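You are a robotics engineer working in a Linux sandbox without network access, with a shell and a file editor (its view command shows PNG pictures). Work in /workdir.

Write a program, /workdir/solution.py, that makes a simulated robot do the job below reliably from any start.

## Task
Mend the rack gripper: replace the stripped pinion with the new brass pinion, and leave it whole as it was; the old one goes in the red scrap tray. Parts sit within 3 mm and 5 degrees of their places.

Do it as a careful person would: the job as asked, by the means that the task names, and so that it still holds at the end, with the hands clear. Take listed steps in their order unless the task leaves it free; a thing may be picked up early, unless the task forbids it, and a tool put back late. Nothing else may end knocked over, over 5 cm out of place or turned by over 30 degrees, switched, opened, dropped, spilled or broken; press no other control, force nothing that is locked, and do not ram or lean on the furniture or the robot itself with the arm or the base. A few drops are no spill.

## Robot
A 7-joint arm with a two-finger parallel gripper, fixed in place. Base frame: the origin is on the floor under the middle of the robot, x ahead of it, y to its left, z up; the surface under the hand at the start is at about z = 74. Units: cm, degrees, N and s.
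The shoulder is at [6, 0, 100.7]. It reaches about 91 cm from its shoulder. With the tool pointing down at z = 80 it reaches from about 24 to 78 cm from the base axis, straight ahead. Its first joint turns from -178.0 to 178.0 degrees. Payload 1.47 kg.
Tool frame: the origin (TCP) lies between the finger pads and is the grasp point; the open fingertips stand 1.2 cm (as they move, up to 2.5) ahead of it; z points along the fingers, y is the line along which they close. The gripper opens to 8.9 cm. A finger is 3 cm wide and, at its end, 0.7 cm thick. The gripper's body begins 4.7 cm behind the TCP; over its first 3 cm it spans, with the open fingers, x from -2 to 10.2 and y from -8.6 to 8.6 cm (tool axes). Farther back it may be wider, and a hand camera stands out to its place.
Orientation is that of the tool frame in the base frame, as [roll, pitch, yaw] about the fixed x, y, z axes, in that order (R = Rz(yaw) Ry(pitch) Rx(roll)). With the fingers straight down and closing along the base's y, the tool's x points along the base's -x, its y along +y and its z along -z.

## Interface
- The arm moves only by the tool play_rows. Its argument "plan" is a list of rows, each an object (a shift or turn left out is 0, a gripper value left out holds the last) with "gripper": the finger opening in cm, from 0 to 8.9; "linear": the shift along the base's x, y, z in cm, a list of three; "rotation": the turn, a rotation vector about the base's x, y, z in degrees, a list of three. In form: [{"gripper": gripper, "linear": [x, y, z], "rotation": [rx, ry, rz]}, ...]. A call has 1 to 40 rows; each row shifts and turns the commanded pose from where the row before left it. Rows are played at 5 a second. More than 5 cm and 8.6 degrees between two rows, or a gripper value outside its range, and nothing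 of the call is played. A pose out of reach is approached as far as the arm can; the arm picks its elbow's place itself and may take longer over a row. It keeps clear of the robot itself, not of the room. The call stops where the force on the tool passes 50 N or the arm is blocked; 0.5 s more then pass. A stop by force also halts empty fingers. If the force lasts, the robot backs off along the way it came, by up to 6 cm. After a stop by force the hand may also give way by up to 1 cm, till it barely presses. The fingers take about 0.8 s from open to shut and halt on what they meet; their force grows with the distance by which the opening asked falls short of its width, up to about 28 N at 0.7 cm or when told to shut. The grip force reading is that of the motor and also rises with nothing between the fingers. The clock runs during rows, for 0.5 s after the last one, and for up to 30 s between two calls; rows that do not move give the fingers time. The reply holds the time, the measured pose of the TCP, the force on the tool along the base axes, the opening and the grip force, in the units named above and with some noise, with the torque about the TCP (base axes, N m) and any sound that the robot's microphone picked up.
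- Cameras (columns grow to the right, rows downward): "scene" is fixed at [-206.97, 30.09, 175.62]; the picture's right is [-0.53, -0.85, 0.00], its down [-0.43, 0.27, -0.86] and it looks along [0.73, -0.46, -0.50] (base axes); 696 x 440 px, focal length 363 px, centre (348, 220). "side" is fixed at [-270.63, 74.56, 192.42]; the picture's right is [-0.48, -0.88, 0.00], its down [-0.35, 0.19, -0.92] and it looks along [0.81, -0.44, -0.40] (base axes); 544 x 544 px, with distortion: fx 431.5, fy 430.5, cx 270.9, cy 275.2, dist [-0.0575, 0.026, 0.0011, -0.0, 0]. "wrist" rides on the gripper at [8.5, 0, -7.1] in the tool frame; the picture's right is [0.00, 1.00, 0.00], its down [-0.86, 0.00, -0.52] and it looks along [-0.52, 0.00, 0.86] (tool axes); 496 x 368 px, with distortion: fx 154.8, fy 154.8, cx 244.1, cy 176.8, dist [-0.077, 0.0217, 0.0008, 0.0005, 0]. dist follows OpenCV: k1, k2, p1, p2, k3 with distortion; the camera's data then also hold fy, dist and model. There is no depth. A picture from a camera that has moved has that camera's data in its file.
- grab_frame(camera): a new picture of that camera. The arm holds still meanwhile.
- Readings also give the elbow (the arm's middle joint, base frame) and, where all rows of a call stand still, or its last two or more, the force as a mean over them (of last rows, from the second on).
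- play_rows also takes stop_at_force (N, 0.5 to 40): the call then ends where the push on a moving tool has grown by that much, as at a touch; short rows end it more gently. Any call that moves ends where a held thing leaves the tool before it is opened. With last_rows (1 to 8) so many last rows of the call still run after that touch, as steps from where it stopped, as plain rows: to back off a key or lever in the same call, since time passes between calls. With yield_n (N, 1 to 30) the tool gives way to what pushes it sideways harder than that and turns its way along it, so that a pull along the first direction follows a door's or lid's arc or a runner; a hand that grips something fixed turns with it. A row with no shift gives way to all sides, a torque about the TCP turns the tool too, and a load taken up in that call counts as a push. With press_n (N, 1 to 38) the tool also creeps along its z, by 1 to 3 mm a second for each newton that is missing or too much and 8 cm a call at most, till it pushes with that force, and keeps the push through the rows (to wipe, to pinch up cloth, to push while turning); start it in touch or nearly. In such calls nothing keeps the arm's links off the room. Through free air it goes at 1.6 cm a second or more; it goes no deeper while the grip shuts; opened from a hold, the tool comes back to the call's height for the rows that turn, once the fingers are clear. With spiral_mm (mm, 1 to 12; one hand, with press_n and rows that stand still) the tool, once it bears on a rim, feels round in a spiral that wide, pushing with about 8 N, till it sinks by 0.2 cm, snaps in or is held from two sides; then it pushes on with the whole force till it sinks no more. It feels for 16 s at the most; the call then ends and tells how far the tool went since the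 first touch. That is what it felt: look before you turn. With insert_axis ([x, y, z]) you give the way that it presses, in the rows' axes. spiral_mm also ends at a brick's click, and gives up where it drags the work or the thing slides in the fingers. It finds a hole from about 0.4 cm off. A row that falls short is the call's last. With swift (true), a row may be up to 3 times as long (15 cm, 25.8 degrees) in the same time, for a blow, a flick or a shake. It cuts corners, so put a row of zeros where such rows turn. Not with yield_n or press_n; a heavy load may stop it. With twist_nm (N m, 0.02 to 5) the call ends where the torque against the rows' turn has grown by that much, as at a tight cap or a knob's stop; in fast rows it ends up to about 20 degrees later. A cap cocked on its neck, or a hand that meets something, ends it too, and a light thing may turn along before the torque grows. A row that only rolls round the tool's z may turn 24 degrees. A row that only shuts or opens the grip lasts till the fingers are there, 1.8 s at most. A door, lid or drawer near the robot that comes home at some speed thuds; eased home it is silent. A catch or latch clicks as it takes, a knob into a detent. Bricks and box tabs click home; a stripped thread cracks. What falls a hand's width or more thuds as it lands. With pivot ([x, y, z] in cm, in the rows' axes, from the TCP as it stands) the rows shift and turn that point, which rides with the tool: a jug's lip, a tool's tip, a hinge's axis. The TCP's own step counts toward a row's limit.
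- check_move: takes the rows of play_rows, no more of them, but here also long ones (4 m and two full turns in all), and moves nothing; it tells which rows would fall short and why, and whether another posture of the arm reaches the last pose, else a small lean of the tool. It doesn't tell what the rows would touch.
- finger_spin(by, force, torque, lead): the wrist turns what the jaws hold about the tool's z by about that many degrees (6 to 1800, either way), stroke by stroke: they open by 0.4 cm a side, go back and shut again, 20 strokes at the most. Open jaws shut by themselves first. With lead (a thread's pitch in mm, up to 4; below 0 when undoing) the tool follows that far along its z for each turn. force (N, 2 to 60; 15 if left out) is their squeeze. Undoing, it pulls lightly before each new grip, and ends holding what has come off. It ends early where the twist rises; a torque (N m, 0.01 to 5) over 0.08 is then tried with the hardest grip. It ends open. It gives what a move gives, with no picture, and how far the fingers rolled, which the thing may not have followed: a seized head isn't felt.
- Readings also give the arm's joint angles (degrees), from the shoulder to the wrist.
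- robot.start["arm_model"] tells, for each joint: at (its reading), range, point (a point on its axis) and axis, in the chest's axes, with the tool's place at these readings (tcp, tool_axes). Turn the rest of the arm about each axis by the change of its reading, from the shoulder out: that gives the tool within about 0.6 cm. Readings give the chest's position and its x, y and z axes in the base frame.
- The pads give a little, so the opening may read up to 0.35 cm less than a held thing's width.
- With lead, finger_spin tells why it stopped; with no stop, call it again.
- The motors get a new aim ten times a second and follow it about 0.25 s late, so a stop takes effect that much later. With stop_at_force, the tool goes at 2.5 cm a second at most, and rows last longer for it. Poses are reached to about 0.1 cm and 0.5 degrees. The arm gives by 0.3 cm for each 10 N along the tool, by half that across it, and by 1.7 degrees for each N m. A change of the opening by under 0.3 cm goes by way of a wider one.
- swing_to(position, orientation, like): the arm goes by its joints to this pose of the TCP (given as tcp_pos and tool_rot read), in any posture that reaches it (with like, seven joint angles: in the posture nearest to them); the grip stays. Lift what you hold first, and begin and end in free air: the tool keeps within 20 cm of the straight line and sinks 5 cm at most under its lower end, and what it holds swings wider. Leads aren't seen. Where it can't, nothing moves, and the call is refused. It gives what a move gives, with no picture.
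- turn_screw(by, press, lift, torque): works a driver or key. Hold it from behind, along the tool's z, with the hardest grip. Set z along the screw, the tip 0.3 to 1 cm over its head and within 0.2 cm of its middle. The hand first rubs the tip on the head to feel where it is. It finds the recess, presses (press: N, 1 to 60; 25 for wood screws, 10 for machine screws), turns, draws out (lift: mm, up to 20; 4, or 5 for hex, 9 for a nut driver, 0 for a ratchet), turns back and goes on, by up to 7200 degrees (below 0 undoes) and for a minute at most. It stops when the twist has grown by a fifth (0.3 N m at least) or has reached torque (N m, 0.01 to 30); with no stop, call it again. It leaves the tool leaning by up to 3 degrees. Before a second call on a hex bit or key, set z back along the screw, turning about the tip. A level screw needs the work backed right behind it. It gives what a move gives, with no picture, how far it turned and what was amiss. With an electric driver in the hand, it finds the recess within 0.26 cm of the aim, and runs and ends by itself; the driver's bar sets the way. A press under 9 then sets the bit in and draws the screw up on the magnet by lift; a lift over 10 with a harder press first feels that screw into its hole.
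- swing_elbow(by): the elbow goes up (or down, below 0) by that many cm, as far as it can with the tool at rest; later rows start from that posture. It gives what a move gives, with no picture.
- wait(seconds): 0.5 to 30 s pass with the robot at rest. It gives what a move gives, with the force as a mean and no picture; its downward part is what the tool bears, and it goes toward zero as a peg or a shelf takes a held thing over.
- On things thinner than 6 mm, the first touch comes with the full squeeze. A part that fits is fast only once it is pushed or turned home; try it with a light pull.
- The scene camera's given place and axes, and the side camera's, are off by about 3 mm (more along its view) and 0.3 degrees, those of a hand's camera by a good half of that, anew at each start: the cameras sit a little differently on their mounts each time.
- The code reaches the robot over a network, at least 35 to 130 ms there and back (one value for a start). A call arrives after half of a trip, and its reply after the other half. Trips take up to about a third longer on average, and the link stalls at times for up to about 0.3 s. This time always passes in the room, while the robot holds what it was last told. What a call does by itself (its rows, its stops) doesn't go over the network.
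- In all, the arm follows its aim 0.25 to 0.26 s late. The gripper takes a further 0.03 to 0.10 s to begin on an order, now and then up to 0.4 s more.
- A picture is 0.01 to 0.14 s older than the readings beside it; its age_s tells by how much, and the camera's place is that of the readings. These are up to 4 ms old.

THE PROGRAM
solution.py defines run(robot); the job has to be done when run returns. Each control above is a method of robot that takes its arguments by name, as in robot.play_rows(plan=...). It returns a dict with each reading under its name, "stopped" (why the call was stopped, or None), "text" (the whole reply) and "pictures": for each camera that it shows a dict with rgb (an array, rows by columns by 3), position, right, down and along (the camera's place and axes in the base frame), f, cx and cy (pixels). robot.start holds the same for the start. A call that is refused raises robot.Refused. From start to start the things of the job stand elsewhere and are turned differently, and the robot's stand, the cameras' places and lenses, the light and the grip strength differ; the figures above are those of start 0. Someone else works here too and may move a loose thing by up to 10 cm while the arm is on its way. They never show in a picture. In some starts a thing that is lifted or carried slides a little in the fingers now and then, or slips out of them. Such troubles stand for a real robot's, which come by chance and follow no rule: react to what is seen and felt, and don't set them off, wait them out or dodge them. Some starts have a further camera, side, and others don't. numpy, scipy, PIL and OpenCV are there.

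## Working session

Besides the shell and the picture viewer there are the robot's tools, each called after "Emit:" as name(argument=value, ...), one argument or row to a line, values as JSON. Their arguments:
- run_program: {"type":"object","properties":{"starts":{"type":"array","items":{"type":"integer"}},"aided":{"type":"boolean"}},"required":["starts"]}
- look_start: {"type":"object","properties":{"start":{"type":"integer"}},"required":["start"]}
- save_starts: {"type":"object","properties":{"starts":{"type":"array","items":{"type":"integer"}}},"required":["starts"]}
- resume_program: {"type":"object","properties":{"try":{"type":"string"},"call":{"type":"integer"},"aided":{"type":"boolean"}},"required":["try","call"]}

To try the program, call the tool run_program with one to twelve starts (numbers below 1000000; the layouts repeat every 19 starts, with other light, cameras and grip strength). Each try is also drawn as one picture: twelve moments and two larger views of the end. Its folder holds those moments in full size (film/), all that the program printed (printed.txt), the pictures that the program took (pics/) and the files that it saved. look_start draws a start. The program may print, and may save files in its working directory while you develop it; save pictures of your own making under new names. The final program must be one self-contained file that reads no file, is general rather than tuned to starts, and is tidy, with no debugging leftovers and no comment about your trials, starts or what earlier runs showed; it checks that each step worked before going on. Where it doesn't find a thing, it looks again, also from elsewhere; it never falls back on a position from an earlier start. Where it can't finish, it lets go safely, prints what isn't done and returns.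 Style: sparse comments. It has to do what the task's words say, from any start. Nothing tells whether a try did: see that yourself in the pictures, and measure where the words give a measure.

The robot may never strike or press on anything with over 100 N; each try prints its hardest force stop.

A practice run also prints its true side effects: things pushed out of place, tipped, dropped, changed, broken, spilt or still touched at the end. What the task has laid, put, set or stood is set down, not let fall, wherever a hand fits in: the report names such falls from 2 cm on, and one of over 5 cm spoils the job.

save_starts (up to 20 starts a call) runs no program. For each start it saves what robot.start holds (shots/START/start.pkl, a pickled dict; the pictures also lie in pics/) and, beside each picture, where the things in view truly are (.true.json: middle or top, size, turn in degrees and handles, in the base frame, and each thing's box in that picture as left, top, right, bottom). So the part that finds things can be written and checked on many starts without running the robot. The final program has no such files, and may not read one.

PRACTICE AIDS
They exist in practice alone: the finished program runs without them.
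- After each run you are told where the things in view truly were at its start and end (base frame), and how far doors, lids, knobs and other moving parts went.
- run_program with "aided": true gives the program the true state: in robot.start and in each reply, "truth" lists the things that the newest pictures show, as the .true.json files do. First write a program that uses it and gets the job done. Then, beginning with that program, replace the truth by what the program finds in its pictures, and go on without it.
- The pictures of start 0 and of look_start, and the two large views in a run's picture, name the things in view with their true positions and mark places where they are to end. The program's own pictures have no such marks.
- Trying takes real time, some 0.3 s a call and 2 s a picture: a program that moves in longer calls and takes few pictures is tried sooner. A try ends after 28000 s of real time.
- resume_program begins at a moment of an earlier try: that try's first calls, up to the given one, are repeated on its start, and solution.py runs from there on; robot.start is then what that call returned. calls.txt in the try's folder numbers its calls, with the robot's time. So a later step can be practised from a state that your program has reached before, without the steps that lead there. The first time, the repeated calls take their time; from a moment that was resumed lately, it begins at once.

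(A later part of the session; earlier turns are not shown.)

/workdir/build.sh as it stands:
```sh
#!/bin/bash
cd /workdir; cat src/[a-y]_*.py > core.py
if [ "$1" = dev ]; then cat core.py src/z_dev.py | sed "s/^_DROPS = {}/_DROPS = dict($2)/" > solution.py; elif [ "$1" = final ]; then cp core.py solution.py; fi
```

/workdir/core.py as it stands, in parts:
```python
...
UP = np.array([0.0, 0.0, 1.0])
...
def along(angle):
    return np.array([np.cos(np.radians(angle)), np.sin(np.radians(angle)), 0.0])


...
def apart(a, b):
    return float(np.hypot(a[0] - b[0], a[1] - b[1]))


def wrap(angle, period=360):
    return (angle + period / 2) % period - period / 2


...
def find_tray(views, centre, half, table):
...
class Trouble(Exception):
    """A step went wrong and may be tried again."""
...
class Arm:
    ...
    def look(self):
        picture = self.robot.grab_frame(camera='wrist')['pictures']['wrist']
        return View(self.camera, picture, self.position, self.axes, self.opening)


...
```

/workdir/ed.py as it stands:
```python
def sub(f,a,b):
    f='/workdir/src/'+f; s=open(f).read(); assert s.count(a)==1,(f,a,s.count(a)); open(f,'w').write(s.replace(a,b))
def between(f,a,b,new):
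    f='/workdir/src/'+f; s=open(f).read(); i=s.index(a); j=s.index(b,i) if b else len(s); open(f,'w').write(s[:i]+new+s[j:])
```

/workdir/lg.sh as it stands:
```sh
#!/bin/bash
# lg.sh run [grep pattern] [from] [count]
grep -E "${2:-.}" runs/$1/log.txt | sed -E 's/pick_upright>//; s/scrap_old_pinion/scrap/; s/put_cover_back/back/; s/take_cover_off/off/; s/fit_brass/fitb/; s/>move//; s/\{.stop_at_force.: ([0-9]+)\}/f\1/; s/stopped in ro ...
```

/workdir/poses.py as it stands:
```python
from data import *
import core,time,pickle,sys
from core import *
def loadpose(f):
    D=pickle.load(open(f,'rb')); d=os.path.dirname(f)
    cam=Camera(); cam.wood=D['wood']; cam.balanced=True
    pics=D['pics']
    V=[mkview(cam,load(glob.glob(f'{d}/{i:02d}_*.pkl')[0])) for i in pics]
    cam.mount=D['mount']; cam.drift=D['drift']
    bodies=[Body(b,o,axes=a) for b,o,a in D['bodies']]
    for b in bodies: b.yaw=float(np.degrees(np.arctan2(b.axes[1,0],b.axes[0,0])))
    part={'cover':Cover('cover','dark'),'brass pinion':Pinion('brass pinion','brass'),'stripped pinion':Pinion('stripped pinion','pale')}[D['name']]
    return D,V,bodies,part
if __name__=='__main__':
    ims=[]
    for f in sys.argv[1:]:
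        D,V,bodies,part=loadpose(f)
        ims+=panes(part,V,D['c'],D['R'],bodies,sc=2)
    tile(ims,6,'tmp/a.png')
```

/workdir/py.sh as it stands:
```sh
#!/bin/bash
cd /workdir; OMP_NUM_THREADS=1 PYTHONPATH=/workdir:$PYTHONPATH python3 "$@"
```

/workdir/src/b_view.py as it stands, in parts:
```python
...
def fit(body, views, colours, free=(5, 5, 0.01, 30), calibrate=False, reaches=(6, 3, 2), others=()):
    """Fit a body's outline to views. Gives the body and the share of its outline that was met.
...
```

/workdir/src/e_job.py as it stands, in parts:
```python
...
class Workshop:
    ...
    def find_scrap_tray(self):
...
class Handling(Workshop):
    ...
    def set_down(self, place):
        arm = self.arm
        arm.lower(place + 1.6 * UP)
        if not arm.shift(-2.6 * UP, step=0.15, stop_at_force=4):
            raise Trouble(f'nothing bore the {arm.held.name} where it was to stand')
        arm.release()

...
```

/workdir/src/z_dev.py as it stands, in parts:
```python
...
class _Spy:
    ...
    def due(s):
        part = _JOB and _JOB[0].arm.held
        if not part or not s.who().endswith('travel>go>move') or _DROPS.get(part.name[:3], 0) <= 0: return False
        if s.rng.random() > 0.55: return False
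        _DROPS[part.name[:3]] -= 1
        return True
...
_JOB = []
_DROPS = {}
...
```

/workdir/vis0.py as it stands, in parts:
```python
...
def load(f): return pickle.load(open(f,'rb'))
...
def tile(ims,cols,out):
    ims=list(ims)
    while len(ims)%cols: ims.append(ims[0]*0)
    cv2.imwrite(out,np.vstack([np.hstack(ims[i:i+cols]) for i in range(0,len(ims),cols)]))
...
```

View /workdir/tmp/a.png

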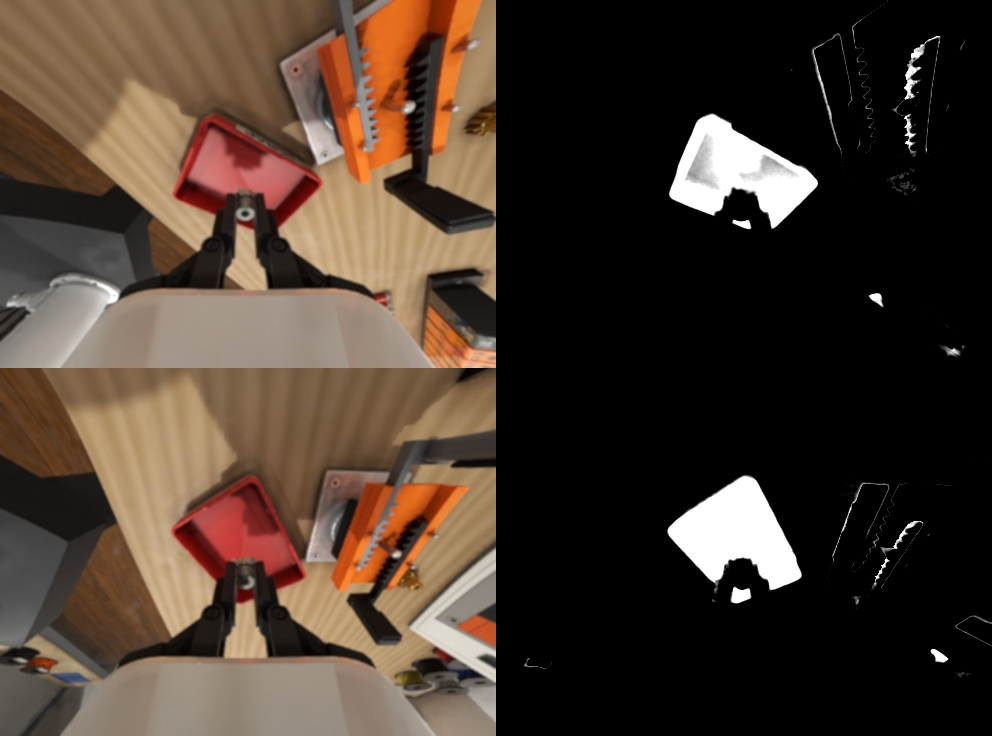

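```bash
cd /workdir && cat > tmp/p3.py <<'EOF'
from ed import *
between('e_job.py', "            self.tray = find_tray([arm.look()], tray.origin, 15, self.table)", "        raise Trouble('the scrap tray could not be reached')", '''            view = arm.look()
            seen, share = fit(tray, [view], ('red',), reaches=(6, 4, 3), others=[self.housing])
            self.tray = seen if share > 0.42 else find_tray([view], tray.origin, 15, self.table)
            if self.tray is None:
                self.find_scrap_tray()
            elif apart(self.tray.origin, tray.origin) < 1 and abs(wrap(self.tray.yaw - tray.yaw, 180)) < 15:
                return self.set_down(option.poses[0][0] - 0.8 * UP)
''')
EOF
./py.sh tmp/p3.py && ./build.sh && grep -n "slipped\|STOP.*left\|heard" runs/028_start48/log.txt | head -5; ./lg.sh 028_start48 "put_on_shaft|left|note|back>travel" 1 30
```

```text
75 fitb>put_on_shaft>travel>go 4  t 115.0 at [26.55,42.82,84.58] [179.9,0.0,-175.6] F [-0.3,-0.4,0.4] w 0.0 J [51,11,13,126,-4,44,-117]   
76 fitb>put_on_shaft>travel>go>note 2  t 116.2 at [26.55,42.83,84.95] [179.9,0.1,-175.6] F [-0.5,0.6,-0.3] w 0.97 J [51,10,14,125,-4,44,-118]   
114 fitb>put_on_shaft>travel>go 4  t 177.1 at [28.76,34.69,84.88] [179.9,0.3,39.9] F [0.4,-0.1,-0.4] w 0.99 J [-12,1,68,138,-2,42,18]   
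115 fitb>put_on_shaft>travel>go 9  t 178.2 at [28.93,36.91,84.84] [-180.0,0.3,48.2] F [0.8,-1.4,1.0] w 0.0 J [-10,10,68,133,-14,44,20] STOP3 the held thing left th
116 fitb>put_on_shaft>travel>go>note 2  t 179.3 at [28.88,36.96,85.06] [-180.0,0.3,48.2] F [-0.6,-0.4,0.0] w 0.97 J [-10,10,69,133,-13,44,20]   
138 fitb>put_on_shaft>travel>rise 3  t 207.0 at [28.78,34.82,87.92] [-179.9,0.0,-20.5] F [0.1,-0.1,0.2] w 0.02 J [-20,-13,75,136,16,49,65]   
139 fitb>put_on_shaft>travel>rise>note 2  t 208.2 at [28.73,34.84,88.35] [180.0,0.0,-20.4] F [-0.3,0.4,0.2] w 1.02 J [-19,-13,74,135,17,50,64]   
161 fitb>put_on_shaft>travel>go 4  t 238.8 at [27.77,31.88,84.56] [180.0,-0.1,-171.1] F [0.7,1.4,0.2] w 1.47 J [31,-5,25,144,3,41,-136]   
162 fitb>put_on_shaft>travel>go 11  t 241.5 at [30.22,52.77,84.52] [179.6,0.0,105.7] F [0.0,-1.0,-0.2] w 1.47 J [50,30,18,99,-12,53,-33]   
163 fitb>put_on_shaft>lower 1 f5 t 242.3 at [30.24,52.75,84.6] [179.9,0.0,105.4] F [-0.2,0.7,-0.5] w 1.47 J [50,30,18,99,-11,53,-33]   
   PIC 38 fitb-put_on_shaft [('brass pinion',[0.06,-0.03,2.4],-104.0,0)]
165 fitb>put_on_shaft>settle>shift 1  t 243.1 at [30.18,52.91,84.37] [179.9,0.0,105.4] F [0.2,0.0,-0.3] w 1.47 J [50,30,18,99,-11,53,-33]   
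166 fitb>put_on_shaft>settle>shift 1  t 243.9 at [30.27,52.95,84.36] [179.9,0.0,105.4] F [0.6,-0.2,0.1] w 1.47 J [50,30,18,98,-11,53,-33]   
167 fitb>put_on_shaft>shift 28 f10 t 248.9 at [30.25,52.97,82.92] [179.9,-0.1,105.4] F [-0.1,-0.3,0.7] w 1.47 J [50,31,18,99,-12,51,-32] STOP22 the force on the tool 
168 fitb>put_on_shaft>release 1  t 249.8 at [30.3,52.9,82.93] [179.9,-0.1,105.4] F [0.4,1.1,-0.4] w 2.8 J [50,31,18,99,-12,51,-32]   
169 fitb>put_on_shaft>release>shift 4  t 251.2 at [30.21,52.97,86.84] [179.9,-0.1,105.4] F [-0.6,0.6,-0.8] w 2.8 J [50,28,19,97,-11,56,-33]   
183 back>travel>go 4  t 265.2 at [18.52,46.82,84.1] [-179.8,0.3,134.6] F [0.1,-1.1,-0.3] w 5.3 J [48,15,28,123,-10,45,-52]   
184 back>travel>go 6  t 267.2 at [29.69,52.33,83.89] [180.0,0.4,134.5] F [0.0,-0.8,0.0] w 0.01 J [46,30,24,101,-15,52,-59] STOP6 the held thing left th
185 back>travel>go>note 2  t 268.3 at [29.59,52.37,84.24] [179.9,0.4,134.6] F [-0.4,0.6,-0.6] w 0.99 J [46,30,24,101,-15,53,-59]   
231 back>travel>go 4  t 347.0 at [16.8,45.45,84.14] [179.9,0.4,166.5] F [0.0,-0.6,1.0] w 5.28 J [41,12,36,127,-11,43,-82]   
232 back>travel>go 7  t 349.0 at [30.4,52.88,84.16] [180.0,0.3,134.9] F [0.2,0.7,0.2] w 5.28 J [44,32,25,98,-16,54,-59]   
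```

```bash
cd /workdir && cat > tmp/p4.py <<'EOF'
from ed import *
between('z_dev.py', "    def due(s):", "    def __getattr__", '''    def due(s):
        part = _JOB and _JOB[0].arm.held
        if not part or _DROPS.get(part.name[:3], 0) <= 0: return False
        who = s.who(); over = apart(s.last['tcp_pos'], _JOB[0].shaft) < 3
        if _DROPS.get('low'):
            ok = over and who.endswith(('travel>go>move', 'settle>shift', 'put_on_shaft>lower>move', 'put_cover_back>lower>move')) and (part.name[:3] != 'cov' or len(_JOB[0].steps) == 1 or s.rng.random() < 0.5)
        else:
            ok = who.endswith('travel>go>move')
        if not ok or s.rng.random() > 0.55: return False
        _DROPS[part.name[:3]] -= 1
        return True
    def drop(s, kw):
        g, plan = s.rng, kw['plan']; k = int(g.integers(0, len(plan) + 1)); w = s.last['gripper_width']
        if _DROPS.get('low'): k = min(k, 2)
        if k: s.r.play_rows(plan=plan[:k]); s.n += 1
        a = g.random() * 360; up = 0 if _DROPS.get('low') else g.choice([0, 0, 1.5]); rot = (along(a) * g.choice([0, 4, 7]) * (up > 0)).tolist(); side = along(g.random() * 360) * 0.3 * g.random()
        rows = [{'linear': [0, 0, up / 2]}] * 2 + [{'rotation': rot}] * 4 + [{'linear': side.tolist(), 'gripper': w + 0.8}] * 3 + [{}] * 2 + [{'rotation': [-x for x in rot], 'linear': [0, 0, 0.6]}] * 4
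        s.r.play_rows(plan=rows); s.n += 1
        o = s.r.play_rows(plan=[{'gripper': 0.0}])
        print('  TEST DROP', _JOB[0].arm.held.name, 'at', o['tcp_pos'], 'up', up, 'rot %.0f' % (4 * np.linalg.norm(rot)), 'w', o['gripper_width'])
        return o
''')
EOF
./py.sh tmp/p4.py && ./build.sh dev "cov=1,str=1,bra=1,low=1"
```

```text
(no output)
```

Emit:
run_program(
  starts=[57,58,59,60,61],
  aided=true,
)

```text
start 57: the program ran to its end; ended at 793 s after 427 calls; force stops 0; side effects: none; picture: runs/029_start57/film.png
truly, at the start (base frame, cm): brass pinion middle [31.4, 53.2, 75.0], turned 78.0 degrees; gear cover middle [37.3, 45.8, 80.3], turned -45.0 degrees; red scrap tray top [21.1, 56.4, 74.4], turned -45.0 degrees; grey gripper jaw middle [33.2, 49.0, 80.4], slid to 0.0 (shut 0.0, open 2.0); black gripper jaw middle [41.5, 42.6, 80.4], slid to 0.0 (shut 0.0, open 2.0); red scrap tray middle [21.1, 56.4, 75.4], turned -45.0 degrees; gripper leaflet middle [50.3, 59.2, 87.3], turned -45.0 degrees
truly, at the end (base frame, cm): gear cover middle [23.7, 38.6, 76.2], turned -51.0 degrees; red scrap tray top [21.1, 56.4, 74.4], turned -45.0 degrees; red lead middle [62.7, 4.7, 74.3]; red plug middle [68.3, 14.0, 74.6], turned -45.0 degrees; red plug middle [72.0, 10.3, 74.6], turned -45.0 degrees; white plug middle [75.4, 6.9, 74.6], turned -45.0 degrees; black gripper jaw middle [41.5, 42.6, 80.4], slid to 0.0 (shut 0.0, open 2.0)
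truly, parts that move: grey gripper jaw slides from 0 (shut) to 20 (open) mm: 0 at the start, 0 to 0 on the way, 0 at the end; black gripper jaw slides from 0 (shut) to 20 (open) mm: 0 at the start, 0 to 0 on the way, 0 at the end

Looking for the cover: a pose is out of reach.
Looking for the cover: a pose is out of reach.
Looking for the cover: a pose is out of reach.
  pose cover pic 41 [16.3 76.1 76.6] tilt 90 q 0.06 | true ([23.7, 38.6, 76.2], 90)
Trying to take the cover off: the cover was not found.
Looking for the cover: a pose is out of reach.
Looking for the cover: a pose is out of reach.
Looking for the cover: a pose is out of reach.
  pose cover pic 51 [ 8.6 71.4 76.2] tilt 90 q -0.51 | true ([23.7, 38.6, 76.2], 90)
Looking for the cover: a pose is out of reach.
  pose cover pic 57 [15.4 75.3 76.6] tilt 90 q -0.02 | true ([23.7, 38.6, 76.2], 90)
Trying to take the cover off: the cover was not found.
Looking for the cover: a pose is out of reach.
Looking for the cover: a pose is out of reach.
Looking for the cover: a pose is out of reach.
  pose cover pic 67 [15.2 75.2 76.6] tilt 90 q 0.05 | true ([23.7, 38.6, 76.2], 90)
Looking for the cover: a pose is out of reach.
Looking for the cover: a pose is out of reach.
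Trying to take the cover off: the cover was not found.
Looking for the cover: a pose is out of reach.
  pose cover pic 77 [ 1.5 61.2 76.2] tilt 90 q -0.05 | true ([23.7, 38.6, 76.2], 90)
Looking for the cover: a pose is out of reach.
Looking for the cover: a pose is out of reach.
  pose cover pic 84 [15.3 75.2 76.6] tilt 90 q 0.05 | true ([23.7, 38.6, 76.2], 90)
Looking for the cover: a pose is out of reach.
Trying to take the cover off: the cover was not found.
Looking for the cover: a pose is out of reach.
  pose cover pic 94 [ 3.1 64.9 74.8] tilt 180 q 0.10 | true ([23.7, 38.6, 76.2], 90)
Looking for the cover: a pose is out of reach.
Looking for the cover: a pose is out of reach.
Trying to take the cover off: the cover was not found.
Looking for the cover: a pose is out of reach.
  pose cover pic 108 [-5.5 56.5 74.8] tilt 180 q 0.09 | true ([23.7, 38.6, 76.2], 90)
  pose cover pic 110 [ 1.9 63.6 74.8] tilt 180 q -0.10 | true ([23.7, 38.6, 76.2], 90)
Looking for the cover: a pose is out of reach.
Looking for the cover: a pose is out of reach.
  pose cover pic 118 [17.6 77.4 76.2] tilt 90 q 0.12 | true ([23.7, 38.6, 76.2], 90)
Looking for the cover: a pose is out of reach.
Trying to take the cover off: the cover was not found.
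Stopped (the cover was not found). Not done: take the cover off, put the stripped pinion in the tray, fit the brass pinion, put the cover back.
calls 427 pics 124 cpu 109 t 793.1 housing [37.33 45.84 74.  ] 315.0 seat [37.38 45.78 79.5 ]

start 58: the program ran to its end; ended at 910 s after 498 calls; force stops 0; side effects: none; picture: runs/029_start58/film.png
truly, at the start (base frame, cm): brass pinion middle [35.9, 40.1, 75.0], turned -104.0 degrees; gear cover middle [30.3, 52.9, 80.3], turned -45.0 degrees; red scrap tray top [14.0, 63.5, 74.4], turned -45.0 degrees; red lead middle [55.6, 11.8, 74.3]
truly, at the end (base frame, cm): gear cover middle [28.4, 51.0, 78.2], turned -45.0 degrees; red scrap tray top [14.0, 63.5, 74.4], turned -45.0 degrees; red lead middle [55.6, 11.8, 74.3]; red plug middle [61.2, 21.1, 74.6], turned -45.0 degrees; black gripper jaw middle [34.4, 49.7, 80.4], slid to 0.0 (shut 0.0, open 2.0)
truly, parts that move: black gripper jaw slides from 0 (shut) to 20 (open) mm: 0 at the start, 0 to 0 on the way, 0 at the end; grey gripper jaw slides from 0 (shut) to 20 (open) mm: 0 at the start, 0 to 0 on the way, -0 at the end
er was not found.
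  pose cover pic 62 [30.7 51.7 76.6] tilt 90 q 0.00 | true ([28.4, 51.0, 78.2], 72)
  pose cover pic 68 [ 0.3 35.8 76.6] tilt 90 q -0.69 | true ([28.4, 51.0, 78.2], 72)
  pose cover pic 70 [ 2.4 42.5 76.6] tilt 90 q -0.26 | true ([28.4, 51.0, 78.2], 72)
  pose cover pic 78 [-9.3 44.  76.6] tilt 90 q -0.39 | true ([28.4, 51.0, 78.2], 72)
Trying to take the cover off: the cover was not found.
  pose cover pic 84 [29.8 53.4 74.8] tilt 0 q 0.00 | true ([28.4, 51.0, 78.2], 72)
  pose cover pic 90 [ 0.6 35.9 76.6] tilt 90 q -0.68 | true ([28.4, 51.0, 78.2], 72)
  pose cover pic 92 [ 2.3 37.6 74.8] tilt 180 q -0.39 | true ([28.4, 51.0, 78.2], 72)
  pose cover pic 101 [-6.3 42.3 76.6] tilt 90 q -0.63 | true ([28.4, 51.0, 78.2], 72)
  pose cover pic 103 [-10.3  65.9  74.8] tilt 180 q 0.24 | true ([28.4, 51.0, 78.2], 72)
Trying to take the cover off: the cover was not found.
  pose cover pic 109 [29.9 53.1 74.8] tilt 0 q 0.00 | true ([28.4, 51.0, 78.2], 72)
  pose cover pic 115 [ 1.7 32.6 74.8] tilt 180 q -0.15 | true ([28.4, 51.0, 78.2], 72)
  pose cover pic 117 [ 2.8 42.5 76.6] tilt 90 q -0.26 | true ([28.4, 51.0, 78.2], 72)
  pose cover pic 126 [-6.8 42.6 76.6] tilt 90 q -0.60 | true ([28.4, 51.0, 78.2], 72)
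  pose cover pic 128 [-7.8 68.1 74.8] tilt 180 q 0.20 | true ([28.4, 51.0, 78.2], 72)
Trying to take the cover off: the cover was not found.
  pose cover pic 134 [30.  53.  74.8] tilt 0 q 0.00 | true ([28.4, 51.0, 78.2], 72)
  pose cover pic 140 [ 0.2 36.  76.6] tilt 90 q -0.65 | true ([28.4, 51.0, 78.2], 72)
  pose cover pic 142 [ 2.5 42.5 76.6] tilt 90 q -0.31 | true ([28.4, 51.0, 78.2], 72)
  pose cover pic 151 [-2.1 39.6 74.8] tilt 180 q -0.90 | true ([28.4, 51.0, 78.2], 72)
  pose cover pic 153 [-7.8 68.2 74.8] tilt 180 q 0.17 | true ([28.4, 51.0, 78.2], 72)
Trying to take the cover off: the cover was not found.
  pose cover pic 159 [30.3 53.4 74.8] tilt 0 q 0.00 | true ([28.4, 51.0, 78.2], 72)
  pose cover pic 165 [ 0.  35.8 76.6] tilt 90 q -0.65 | true ([28.4, 51.0, 78.2], 72)
  pose cover pic 167 [ 2.3 42.6 76.6] tilt 90 q -0.28 | true ([28.4, 51.0, 78.2], 72)
  pose cover pic 176 [-2.3 40.  74.8] tilt 180 q -0.77 | true ([28.4, 51.0, 78.2], 72)
Trying to take the cover off: the cover was not found.
Stopped (the cover was not found). Not done: take the cover off, put the stripped pinion in the tray, fit the brass pinion, put the cover back.
calls 498 pics 180 cpu 179 t 910.5 housing [30.28 52.88 73.96] 314.9 seat [30.34 52.83 79.46]

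start 59: the program ran to its end; ended at 389 s after 145 calls; force stops 0; side effects: none; picture: runs/029_start59/film.png
truly, at the start (base frame, cm): brass pinion middle [19.8, 43.9, 75.0], turned 98.0 degrees; gear cover middle [30.3, 52.9, 80.3], turned -45.0 degrees; red scrap tray top [14.0, 63.5, 74.4], turned -45.0 degrees; red scrap tray middle [14.0, 63.5, 75.4], turned -45.0 degrees; grey gripper jaw middle [26.1, 56.1, 80.4], slid to 0.0 (shut 0.0, open 2.0)
truly, at the end (base frame, cm): brass pinion middle [19.8, 43.9, 75.0], turned 98.0 degrees; gear cover middle [43.7, 55.8, 74.8], turned -45.0 degrees; stripped pinion middle [27.5, 57.0, 79.3], turned -166.0 degrees; red scrap tray top [14.0, 63.5, 74.4], turned -45.0 degrees; grey gripper jaw middle [26.1, 56.1, 80.4], slid to -0.0 (shut 0.0, open 2.0); black gripper jaw middle [34.4, 49.7, 80.4], slid to 0.0 (shut 0.0, open 2.0); red scrap tray middle [14.0, 63.5, 75.4], turned -45.0 degrees; gripper leaflet middle [46.6, 76.4, 87.3], turned -30.0 degrees
truly, parts that move: grey gripper jaw slides from 0 (shut) to 20 (open) mm: 0 at the start, 0 to 0 on the way, -0 at the end; black gripper jaw slides from 0 (shut) to 20 (open) mm: 0 at the start, 0 to 0 on the way, 0 at the end
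  TEST DROP stripped pinion at [26.97, 55.48, 90.62] up 0 rot 0 w 0.01
Trying to put the stripped pinion in the tray: the stripped pinion slipped out of the fingers.
  pose strip pic 13 [27.8 57.3 80.5] tilt 91 q 0.43 | true ([27.8, 57.4, 79.9], 51)
Trying to put the stripped pinion in the tray: the stripped pinion slipped out of the fingers.
  pose strip pic 16 [27.6 57.3 79.7] tilt 107 q 0.34 | true ([27.7, 57.1, 79.3], 74)
Trying to put the stripped pinion in the tray: the stripped pinion was not caught.
  pose strip pic 19 [27.3 56.5 79.7] tilt 96 q 0.59 | true ([27.3, 56.6, 79.3], 75)
Trying to put the stripped pinion in the tray: the fingers cannot get at the stripped pinion.
  pose strip pic 22 [27.3 56.5 79.6] tilt 100 q 0.53 | true ([27.3, 56.6, 79.3], 75)
Trying to put the stripped pinion in the tray: the fingers cannot get at the stripped pinion.
  pose strip pic 25 [27.4 56.5 79.9] tilt 93 q 0.55 | true ([27.3, 56.6, 79.3], 75)
Trying to put the stripped pinion in the tray: the stripped pinion was not caught.
  pose strip pic 28 [27.3 56.3 79.9] tilt 92 q 0.57 | true ([27.1, 56.5, 79.3], 76)
Trying to put the stripped pinion in the tray: the stripped pinion was not caught.
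  pose strip pic 31 [27.4 56.6 79.7] tilt 100 q 0.66 | true ([27.3, 56.6, 79.3], 76)
Trying to put the stripped pinion in the tray: the stripped pinion was not caught.
Stopped (the stripped pinion was not caught). Not done: put the stripped pinion in the tray, fit the brass pinion, put the cover back.
calls 145 pics 32 cpu 203 t 388.8 housing [30.25 52.9  74.07] 315.2 seat [30.35 52.85 79.57]

start 60: the program ran to its end; ended at 490 s after 244 calls; force stops 0; side effects: none; picture: runs/029_start60/film.png
truly, at the start (base frame, cm): brass pinion middle [29.0, 66.4, 75.0], turned -154.0 degrees; gear cover middle [33.8, 49.4, 80.3], turned -45.0 degrees; red scrap tray top [17.5, 60.0, 74.4], turned -45.0 degrees; grey gripper jaw middle [29.6, 52.5, 80.4], slid to 0.0 (shut 0.0, open 2.0); red scrap tray middle [17.5, 60.0, 75.4], turned -45.0 degrees; black gripper jaw middle [38.0, 46.2, 80.4], slid to 0.0 (shut 0.0, open 2.0)
truly, at the end (base frame, cm): gear cover middle [33.8, 49.4, 80.3], turned -45.0 degrees; stripped pinion middle [18.1, 58.8, 75.4], turned 32.0 degrees; red scrap tray top [17.6, 59.9, 74.4], turned -45.0 degrees; black gripper jaw middle [38.0, 46.2, 80.4], slid to -0.0 (shut 0.0, open 2.0); grey gripper jaw middle [29.6, 52.5, 80.4], slid to -0.0 (shut 0.0, open 2.0); red scrap tray middle [17.6, 59.9, 75.4], turned -45.0 degrees; gripper leaflet middle [53.9, 69.5, 87.3], turned -53.0 degrees
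truly, parts that move: grey gripper jaw slides from 0 (shut) to 20 (open) mm: 0 at the start, 0 to 0.1 on the way, -0 at the end; black gripper jaw slides from 0 (shut) to 20 (open) mm: 0 at the start, 0 to 0 on the way, -0 at the end
  TEST DROP stripped pinion at [31.64, 50.57, 90.48] up 0 rot 0 w 0.01
Trying to put the stripped pinion in the tray: the stripped pinion slipped out of the fingers.
  pose strip pic 13 [32.5 50.2 80.1] tilt 64 q 0.60 | true ([32.6, 50.3, 79.9], 75)
Trying to put the stripped pinion in the tray: the fingers cannot get at the stripped pinion.
  pose strip pic 16 [32.7 50.2 80.1] tilt 77 q 0.55 | true ([32.6, 50.3, 79.9], 75)
  TEST DROP brass pinion at [34.65, 49.68, 87.24] up 0 rot 0 w 0.0
Trying to fit the brass pinion: the brass pinion slipped out of the fingers.
  pose brass pic 24 [32.2 51.1 79.7] tilt 121 q 0.51 | true ([32.1, 51.1, 79.7], 118)
  pose brass pic 27 [48.9 40.8 75. ] tilt 0 q 0.88 | true ([48.9, 40.7, 75.0], 0)
Trying to fit the brass pinion: the brass pinion has been moved.
  teeth 0.5 clarity 0.77 rise 0.1
  TEST DROP cover at [34.01, 49.25, 86.6] up 0 rot 0 w 0.01
Trying to put the cover back: the cover slipped out of the fingers.
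  pose cover pic 38 [35.1 47.3 80.5] tilt 14 q 0.61 | true ([35.2, 47.5, 80.7], 11)
  pose cover pic 41 [26.  39.2 74.8] tilt 0 q 0.86 | true ([26.0, 39.1, 74.8], 0)
  held cover [-0.08 -0.02  0.  ] -0.4
  cover rise 0.15 0.83
Done: the brass pinion is fitted, the cover is back on and the stripped pinion is in the tray.
calls 244 pics 46 cpu 123 t 490.1 housing [33.81 49.37 74.01] 315.0 seat [33.85 49.31 79.51]

start 61: the program ran to its end; ended at 592 s after 320 calls; force stops 0; side effects: none; picture: runs/029_start61/film.png
truly, at the start (base frame, cm): brass pinion middle [34.2, 40.0, 75.0], turned -104.0 degrees; gear cover middle [40.9, 49.4, 80.3], turned -45.0 degrees; red scrap tray top [24.6, 60.0, 74.4], turned -45.0 degrees; grey gripper jaw middle [36.7, 52.5, 80.4], slid to 0.0 (shut 0.0, open 2.0); black gripper jaw middle [45.0, 46.2, 80.4], slid to 0.0 (shut 0.0, open 2.0); red scrap tray middle [24.6, 60.0, 75.4], turned -45.0 degrees
truly, at the end (base frame, cm): gear cover middle [40.9, 49.4, 80.3], turned -45.0 degrees; stripped pinion middle [24.3, 59.4, 75.4], turned 107.0 degrees; red scrap tray top [24.6, 60.0, 74.4], turned -45.0 degrees; grey gripper jaw middle [36.7, 52.5, 80.4], slid to -0.0 (shut 0.0, open 2.0); black gripper jaw middle [45.0, 46.2, 80.4], slid to -0.0 (shut 0.0, open 2.0); gripper leaflet middle [53.9, 63.2, 87.3], turned -35.0 degrees; red scrap tray middle [24.6, 60.0, 75.4], turned -45.0 degrees
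truly, parts that move: grey gripper jaw slides from 0 (shut) to 20 (open) mm: 0 at the start, 0 to 0.1 on the way, -0 at the end; black gripper jaw slides from 0 (shut) to 20 (open) mm: 0 at the start, 0 to 0.8 on the way, -0 at the end
  TEST DROP stripped pinion at [36.77, 52.02, 90.71] up 0 rot 0 w 0.01
Trying to put the stripped pinion in the tray: the stripped pinion slipped out of the fingers.
  pose strip pic 13 [38.3 52.1 79.7] tilt 116 q 0.72 | true ([38.0, 52.0, 79.7], 117)
  TEST DROP brass pinion at [40.96, 49.81, 86.98] up 0 rot 0 w 0.0
Trying to fit the brass pinion: the brass pinion slipped out of the fingers.
  pose brass pic 21 [40.9 50.1 80.4] tilt 126 q 0.66 | true ([40.6, 50.4, 80.4], 67)
Trying to fit the brass pinion: the brass pinion slipped out of the fingers.
  pose brass pic 24 [40.3 36.4 75.1] tilt 118 q 0.91 | true ([40.2, 36.3, 75.1], 119)
  pose brass pic 27 [38.1 32.2 75. ] tilt 0 q 0.89 | true ([38.1, 32.1, 75.0], 0)
  teeth 0.3 clarity 0.84 rise 0.0
  held cover [ 0.04 -0.05 -0.09] -0.5
  TEST DROP cover at [41.41, 49.45, 85.99] up 0 rot 0 w 0.0
Trying to put the cover back: the cover slipped out of the fingers.
  pose cover pic 37 [43.7 64.  74.8] tilt 180 q -0.05 | true ([40.9, 49.4, 80.4], 0)
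  pose cover pic 39 [41.  49.5 80.5] tilt 11 q 0.21 | true ([40.9, 49.4, 80.4], 0)
  pose cover pic 43 [41.1 49.8 80.4] tilt 16 q 0.24 | true ([40.9, 49.4, 80.4], 0)
Looking for the cover: a pose is out of reach.
  pose cover pic 52 [40.8 49.5 80.4] tilt 12 q 0.21 | true ([40.9, 49.4, 80.4], 0)
Looking for the cover: a pose is out of reach.
  pose cover pic 59 [ 4.3 40.2 74.8] tilt 0 q 0.07 | true ([40.9, 49.4, 80.4], 0)
Trying to put the cover back: the cover was not found.
  pose cover pic 62 [41.1 49.6 80.5] tilt 6 q 0.28 | true ([40.9, 49.4, 80.4], 0)
  pose cover pic 65 [27.4 44.6 74.8] tilt 0 q 0.93 | true ([27.4, 44.6, 74.8], 0)
  held cover [ 0.01  0.06 -0.05] -0.1
  cover rise -0.04 0.93
Done: the brass pinion is fitted, the cover is back on and the stripped pinion is in the tray.
calls 320 pics 70 cpu 116 t 591.6 housing [40.88 49.36 73.98] 315.0 seat [40.89 49.31 79.48]
```

```bash
cd /workdir && head -c 1500 runs/029_start57/printed.txt; echo; head -c 900 runs/029_start58/printed.txt; ls runs/029_start57/*.pkl | sed -n 12,22p;  ls runs/029_start58/*.pkl | sed -n 12,20p; cat > pics.py <<'EOF'
from data import *
import sys
ims=[]
for a in sys.argv[1:]:
    d,ids=a.split(':')
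    for i in ids.split(','):
        p=load(glob.glob(f'runs/{d}/{int(i):02d}_*.pkl')[0]); ims.append(p['rgb'][:290,40:456,::-1].copy())
tile(ims,3,'tmp/a.png')
EOF
```

```text
  TEST DROP cover at [34.39, 42.95, 86.03] up 0 rot 0 w 0.0
Trying to take the cover off: the cover slipped out of the fingers.
  pose cover pic 13 [26.  39.4 74.8] tilt 180 q 0.69 | true ([26.0, 39.3, 74.8], 180)
  pose cover pic 16 [16.2 29.1 76.6] tilt 90 q -0.28 | true ([23.7, 38.6, 76.2], 90)
  pose cover pic 20 [ 0.8 63.2 74.8] tilt 180 q 0.02 | true ([23.7, 38.6, 76.2], 90)
  pose cover pic 25 [17.3 77.3 76.6] tilt 90 q 0.25 | true ([23.7, 38.6, 76.2], 90)
Trying to take the cover off: the fingers cannot get at the cover.
Looking for the cover: a pose is out of reach.
  pose cover pic 29 [ 4.7 63.7 76.2] tilt 90 q -0.04 | true ([23.7, 38.6, 76.2], 90)
Looking for the cover: a pose is out of reach.
Looking for the cover: a pose is out of reach.
Looking for the cover: a pose is out of reach.
Looking for the cover: a pose is out of reach.
  pose cover pic 41 [16.3 76.1 76.6] tilt 90 q 0.06 | true ([23.7, 38.6, 76.2], 90)
Trying to take the cover off: the cover was not found.
Looking for the cover: a pose is out of reach.
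Looking for the cover: a pose is out of reach.
Looking for the cover: a pose is out of reach.
  pose cover pic 51 [ 8.6 71.4 76.2] tilt 90 q -0.51 | true ([23.7, 38.6, 76.2], 90)
Looking for the cover: a pose is out of reach.
  pose cover pic 57 [15.4 75.3 76.6] tilt 90 q -0.02 | true ([23.7, 38.6, 76.2], 90)
Trying to take the cover off: the cover was not found.
Looking for the cover: a pose is out of reach.
Looking for the cover: a pose is out of reach.
  TEST DROP cover at [27.39, 49.57, 85.98] up 0 rot 0 w 0.03
Trying to take the cover off: the cover slipped out of the fingers.
  pose cover pic 15 [30.1 52.9 74.8] tilt 180 q 0.00 | true ([28.4, 51.0, 78.2], 72)
  pose cover pic 21 [ 0.3 35.8 76.6] tilt 90 q -0.60 | true ([28.4, 51.0, 78.2], 72)
  pose cover pic 23 [ 2.4 42.5 76.6] tilt 90 q -0.28 | true ([28.4, 51.0, 78.2], 72)
  pose cover pic 32 [-9.8 44.  76.6] tilt 90 q -0.35 | true ([28.4, 51.0, 78.2], 72)
Trying to take the cover off: the cover was not found.
  pose cover pic 38 [37.7 51.1 74.8] tilt 0 q -0.95 | true ([28.4, 51.0, 78.2], 72)
  pose cover pic 44 [ 0.4 35.6 76.6] tilt 90 q -0.57 | true ([28.4, 51.0, 78.2], 72)
  pose cover pic 46 [ 3.4 40.7 76.2] tilt 90 q -0.42 | true ([28.4, 51.0, 78.2], 72)
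  pose cover pic 54 [-1.7 39.2 74.8] tilt 0 q -1.03 | true ([28.4, 51.0, 78.2], 72)
  pose cover pic 56 [-7.8 68.1 74.8] truns/029_start57/101_take_cover_off-stand_up-locate-examine-view_over.pkl
runs/029_start57/102_take_cover_off-stand_up-locate-overview.pkl
runs/029_start57/103_take_cover_off-stand_up-locate-examine-view_over.pkl
runs/029_start57/104_take_cover_off-stand_up-locate-overview.pkl
runs/029_start57/105_take_cover_off-stand_up-locate-overview.pkl
runs/029_start57/106_take_cover_off-stand_up-locate-examine-view_over.pkl
runs/029_start57/107_take_cover_off-stand_up-locate-examine-view_aslant.pkl
runs/029_start57/108_take_cover_off-stand_up-locate-examine-view_aslant.pkl
runs/029_start57/109_take_cover_off-stand_up-locate-examine-view_aslant.pkl
runs/029_start57/10_take_cover_off-held_cover.pkl
runs/029_start57/110_take_cover_off-stand_up-locate-examine-view_aslant.pkl
runs/029_start58/101_take_cover_off-stand_up-locate-examine-view_aslant.pkl
runs/029_start58/102_take_cover_off-stand_up-locate-examine-view_aslant.pkl
runs/029_start58/103_take_cover_off-stand_up-locate-examine-view_aslant.pkl
runs/029_start58/104_take_cover_off-stand_up-locate-overview.pkl
runs/029_start58/105_take_cover_off-stand_up-locate-overview.pkl
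runs/029_start58/106_take_cover_off-stand_up-locate-examine-view_over.pkl
runs/029_start58/107_take_cover_off-stand_up-locate-examine-view_over.pkl
runs/029_start58/108_take_cover_off-stand_up-locate-examine-view_aslant.pkl
runs/029_start58/109_take_cover_off-stand_up-locate-examine-view_aslant.pkl
```

```bash
cd /workdir && ./py.sh pics.py 029_start57:14,15,17 029_start58:13,14,15 029_start61:35,38,39; ls runs/029_start57/1[1-8]_*.pkl runs/029_start58/1[1-8]_*.pkl runs/029_start61/3[4-9]_*.pkl | sed 's/.*start//; s/_[a-z_]*-.*-/ /' | tr '\n' ' '
```

```text
57/11 view_over.pkl 57/12 view_aslant.pkl 57/13 view_aslant.pkl 57/14 view_over.pkl 57/15 view_aslant.pkl 57/16 view_aslant.pkl 57/17 overview.pkl 57/18 view_over.pkl 58/11_survey-measure_housing.pkl 58/12_take_cover_off-held_cover.pkl 58/13 view_over.pkl 58/14 view_aslant.pkl 58/15 view_aslant.pkl 58/16 overview.pkl 58/17 view_over.pkl 58/18 overview.pkl 61/34_put_cover_back-held_cover.pkl 61/35 view_ove.pkl 61/36 view_asl.pkl 61/37 view_asl.pkl 61/38 view_asl.pkl 61/39 view_asl.pkl 
```

View /workdir/tmp/a.png

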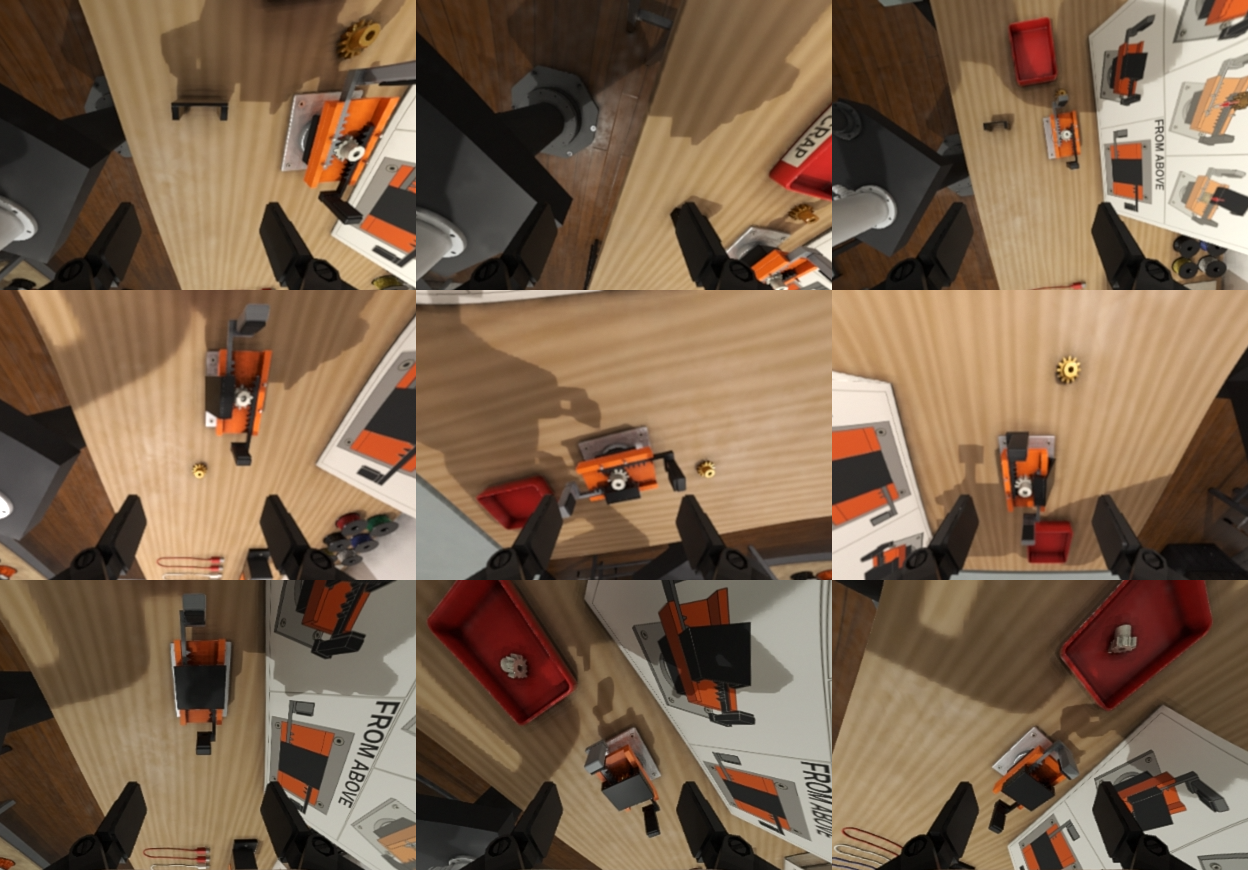

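```bash
cd /workdir && cat exp.sh; cat tmp/e2.py; sed -n 38,50p runs/029_start59/calls.txt | cut -c1-150; ./lg.sh 029_start59 "close_on|pull" 14 24; ./py.sh poses.py runs/029_start59/pose_19.pk runs/029_start59/pose_31.pk runs/026_start24/pose_22.pk
```

```text
#!/bin/bash
# usage: exp.sh file  -> solution.py = core + experiment (defines _exp(robot)) + dev harness
cd /workdir; ./build.sh; (cat core.py; echo; cat $1; cat src/z_dev.py | sed 's/j = _JOB\[0\]/j = _JOB[0] if _JOB else Job(spy)/') > solution.py
def run(robot):
    arm=Arm(robot); U,V=along(-45),along(45); C=np.array([19.66,56.44,0])
    def tr():
        o=robot.grab_frame(camera='wrist'); t=[t for t in o['truth'] if t['name']=='brass pinion'][0]
        return np.round(np.array(t['centre'])-arm.position,2),t['yaw'],t['tilt'],[ [v for k,v in t.items() if 'slid' in k or k=='at'] for t in o['truth'] if 'jaw' in t['name']]
    off,yaw,tilt,_=tr(); print('off',off,yaw,tilt)
    h0=arm.heading-wrap(yaw+45,30)
    arm.move(arm.aim,h0+1)
    arm.settle(at(C-off,arm.position[2]))
    arm.shift(-2.7*UP,step=.1,stop_at_force=10); P=arm.position; print(P,tr())
    for du,dv,th in [(0,0,t) for t in (0,-2,-4,2,4,6)]+[(.12,0,0),(-.12,0,0),(0,.12,0),(0,-.12,0),(.12,0,2),(-.12,0,2),(0,.12,2),(0,-.12,2)]:
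        arm.move(at(P,P[2]+1.15),step=.3); arm.move(at(P,P[2]+1.15)+du*U+dv*V,h0+th,0); f=arm.force; d=arm.position-P
        arm.shift(-1.6*UP,step=.1,stop_at_force=10)
        print(du,dv,th,'was %.2f %.2f F %.1f %.1f'%(d@U,d@V,f@U,f@V),'yaw %.1f'%arm.reading['tool_rot'][2],'z %.2f'%(arm.position[2]-P[2]),*tr()[1:])
38 63.6 s play_rows
39 64.4 s play_rows
40 65.7 s play_rows
41 68.7 s play_rows
42 71.7 s play_rows
43 72.8 s play_rows
44 76.4 s play_rows
45 77.6 s play_rows
46 78.9 s play_rows
47 79.8 s play_rows
48 80.8 s play_rows
49 80.9 s grab_frame
50 86.7 s play_rows
57 scrap>pick_loose>close_on>settle>shift 1  t 108.0 at [28.24,57.29,82.74] [179.8,-0.1,0.1] F [-0.4,0.3,-0.6] w 4.0 J [72,36,-4,89,3,54,67]   
58 scrap>pick_loose>close_on>settle>shift 1  t 108.8 at [28.32,57.37,82.66] [179.9,-0.1,0.1] F [0.3,0.2,-0.1] w 4.0 J [72,37,-4,89,3,54,67]   
59 scrap>pick_loose>close_on>settle>shift 1  t 109.7 at [28.31,57.37,82.67] [179.9,-0.1,0.1] F [-0.1,1.1,0.8] w 4.0 J [72,37,-4,89,3,54,67]   
60 scrap>pick_loose>close_on>settle>shift 1  t 110.5 at [28.33,57.21,82.65] [179.9,-0.1,0.1] F [-0.4,0.0,-0.2] w 4.0 J [72,36,-4,90,3,54,67]   
61 scrap>pick_loose>close_on>settle>shift 1  t 111.3 at [28.25,57.28,82.68] [179.9,-0.1,0.1] F [0.1,-0.1,0.5] w 4.0 J [72,36,-4,90,3,54,67]   
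62 scrap>pick_loose>close_on>grip 1  t 112.6 at [28.23,57.35,82.84] [-179.8,0.0,0.3] F [-0.9,-0.9,3.9] w 1.56 J [72,36,-4,90,3,54,67]   
63 scrap>pick_loose>pull>shift 13 f22 t 115.2 at [28.32,57.65,84.87] [-179.2,-0.5,-0.1] F [0.2,-0.7,0.3] w 0.02 J [72,35,-4,89,3,56,67] STOP10 the held thing left th
64 scrap>pick_loose>pull>shift>note 2  t 116.4 at [28.42,57.63,85.14] [-179.2,-0.2,-0.1] F [-0.2,-0.7,0.5] w 1.01 J [72,35,-4,88,3,56,67]   
76 scrap>pick_loose>close_on>lower 6 f5 t 161.4 at [28.32,56.38,82.94] [-179.9,0.0,-28.3] F [0.4,-0.1,-0.7] w 4.32 J [78,35,-11,92,8,54,92]   
77 scrap>pick_loose>close_on>settle>shift 1  t 162.2 at [28.25,56.47,82.61] [-179.9,0.0,-28.3] F [-0.4,0.3,0.4] w 4.32 J [78,35,-11,92,8,53,92]   
78 scrap>pick_loose>close_on>grip 1  t 163.5 at [28.28,56.49,82.72] [-179.9,0.1,-28.4] F [1.5,-0.5,2.6] w 0.01 J [78,35,-11,92,8,53,92]   
79 scrap>pick_loose>close_on>grip>release 1  t 164.9 at [28.26,56.41,82.57] [-179.9,-0.3,-28.3] F [0.5,0.3,-0.2] w 4.3 J [78,35,-11,92,8,53,92]   
80 scrap>pick_loose>close_on>grip>release>shift 5  t 166.6 at [28.26,56.41,86.54] [-179.9,-0.4,-28.3] F [-0.1,-0.8,-0.7] w 4.3 J [78,32,-12,90,7,58,93]   
104 scrap>pick_loose>close_on>lower 6 f5 t 286.0 at [27.96,56.37,82.9] [179.9,0.0,-21.7] F [0.3,0.3,-0.4] w 4.19 J [72,34,-4,92,3,53,89]   
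105 scrap>pick_loose>close_on>settle>shift 1  t 286.8 at [27.87,56.47,82.63] [179.9,0.0,-21.7] F [-0.4,0.6,0.1] w 4.19 J [72,35,-4,92,3,53,89]   
106 scrap>pick_loose>close_on>settle>shift 1  t 287.7 at [27.88,56.46,82.62] [179.9,0.0,-21.7] F [0.0,-0.5,-0.1] w 4.19 J [72,35,-4,92,3,53,89]   
107 scrap>pick_loose>close_on>settle>shift 1  t 288.5 at [27.98,56.39,82.59] [179.9,0.0,-21.7] F [0.4,0.1,0.3] w 4.19 J [72,35,-4,92,3,53,89]   
108 scrap>pick_loose>close_on>settle>shift 1  t 289.4 at [27.78,56.38,82.61] [179.9,0.0,-21.7] F [-0.1,0.1,-0.3] w 4.19 J [72,35,-4,93,3,53,89]   
109 scrap>pick_loose>close_on>settle>shift 1  t 290.2 at [27.98,56.42,82.63] [179.9,0.0,-21.7] F [0.3,-0.1,-0.3] w 4.19 J [72,35,-4,92,3,53,89]   
110 scrap>pick_loose>close_on>grip 1  t 291.6 at [28.07,56.38,82.73] [-180.0,-0.1,-21.7] F [1.6,-1.3,1.8] w 0.0 J [72,35,-4,92,3,53,89]   
111 scrap>pick_loose>close_on>grip>release 1  t 292.9 at [27.94,56.37,82.63] [179.9,0.0,-21.7] F [-0.5,0.5,0.4] w 4.19 J [72,35,-4,93,3,53,89]   
112 scrap>pick_loose>close_on>grip>release>shift 5  t 294.5 at [27.92,56.36,86.53] [-180.0,-0.1,-21.7] F [-0.4,-0.4,-0.7] w 4.19 J [72,32,-4,91,2,58,89]   
122 scrap>pick_loose>close_on>lower 6 f5 t 334.0 at [27.81,56.24,82.72] [179.9,0.2,-24.0] F [0.2,-0.1,0.1] w 4.14 J [72,34,-4,93,3,53,91]   
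123 scrap>pick_loose>close_on>settle>shift 1  t 334.9 at [27.85,56.21,82.64] [179.9,0.2,-24.0] F [0.5,0.3,-0.2] w 4.14 J [72,34,-4,93,3,53,91]   
```

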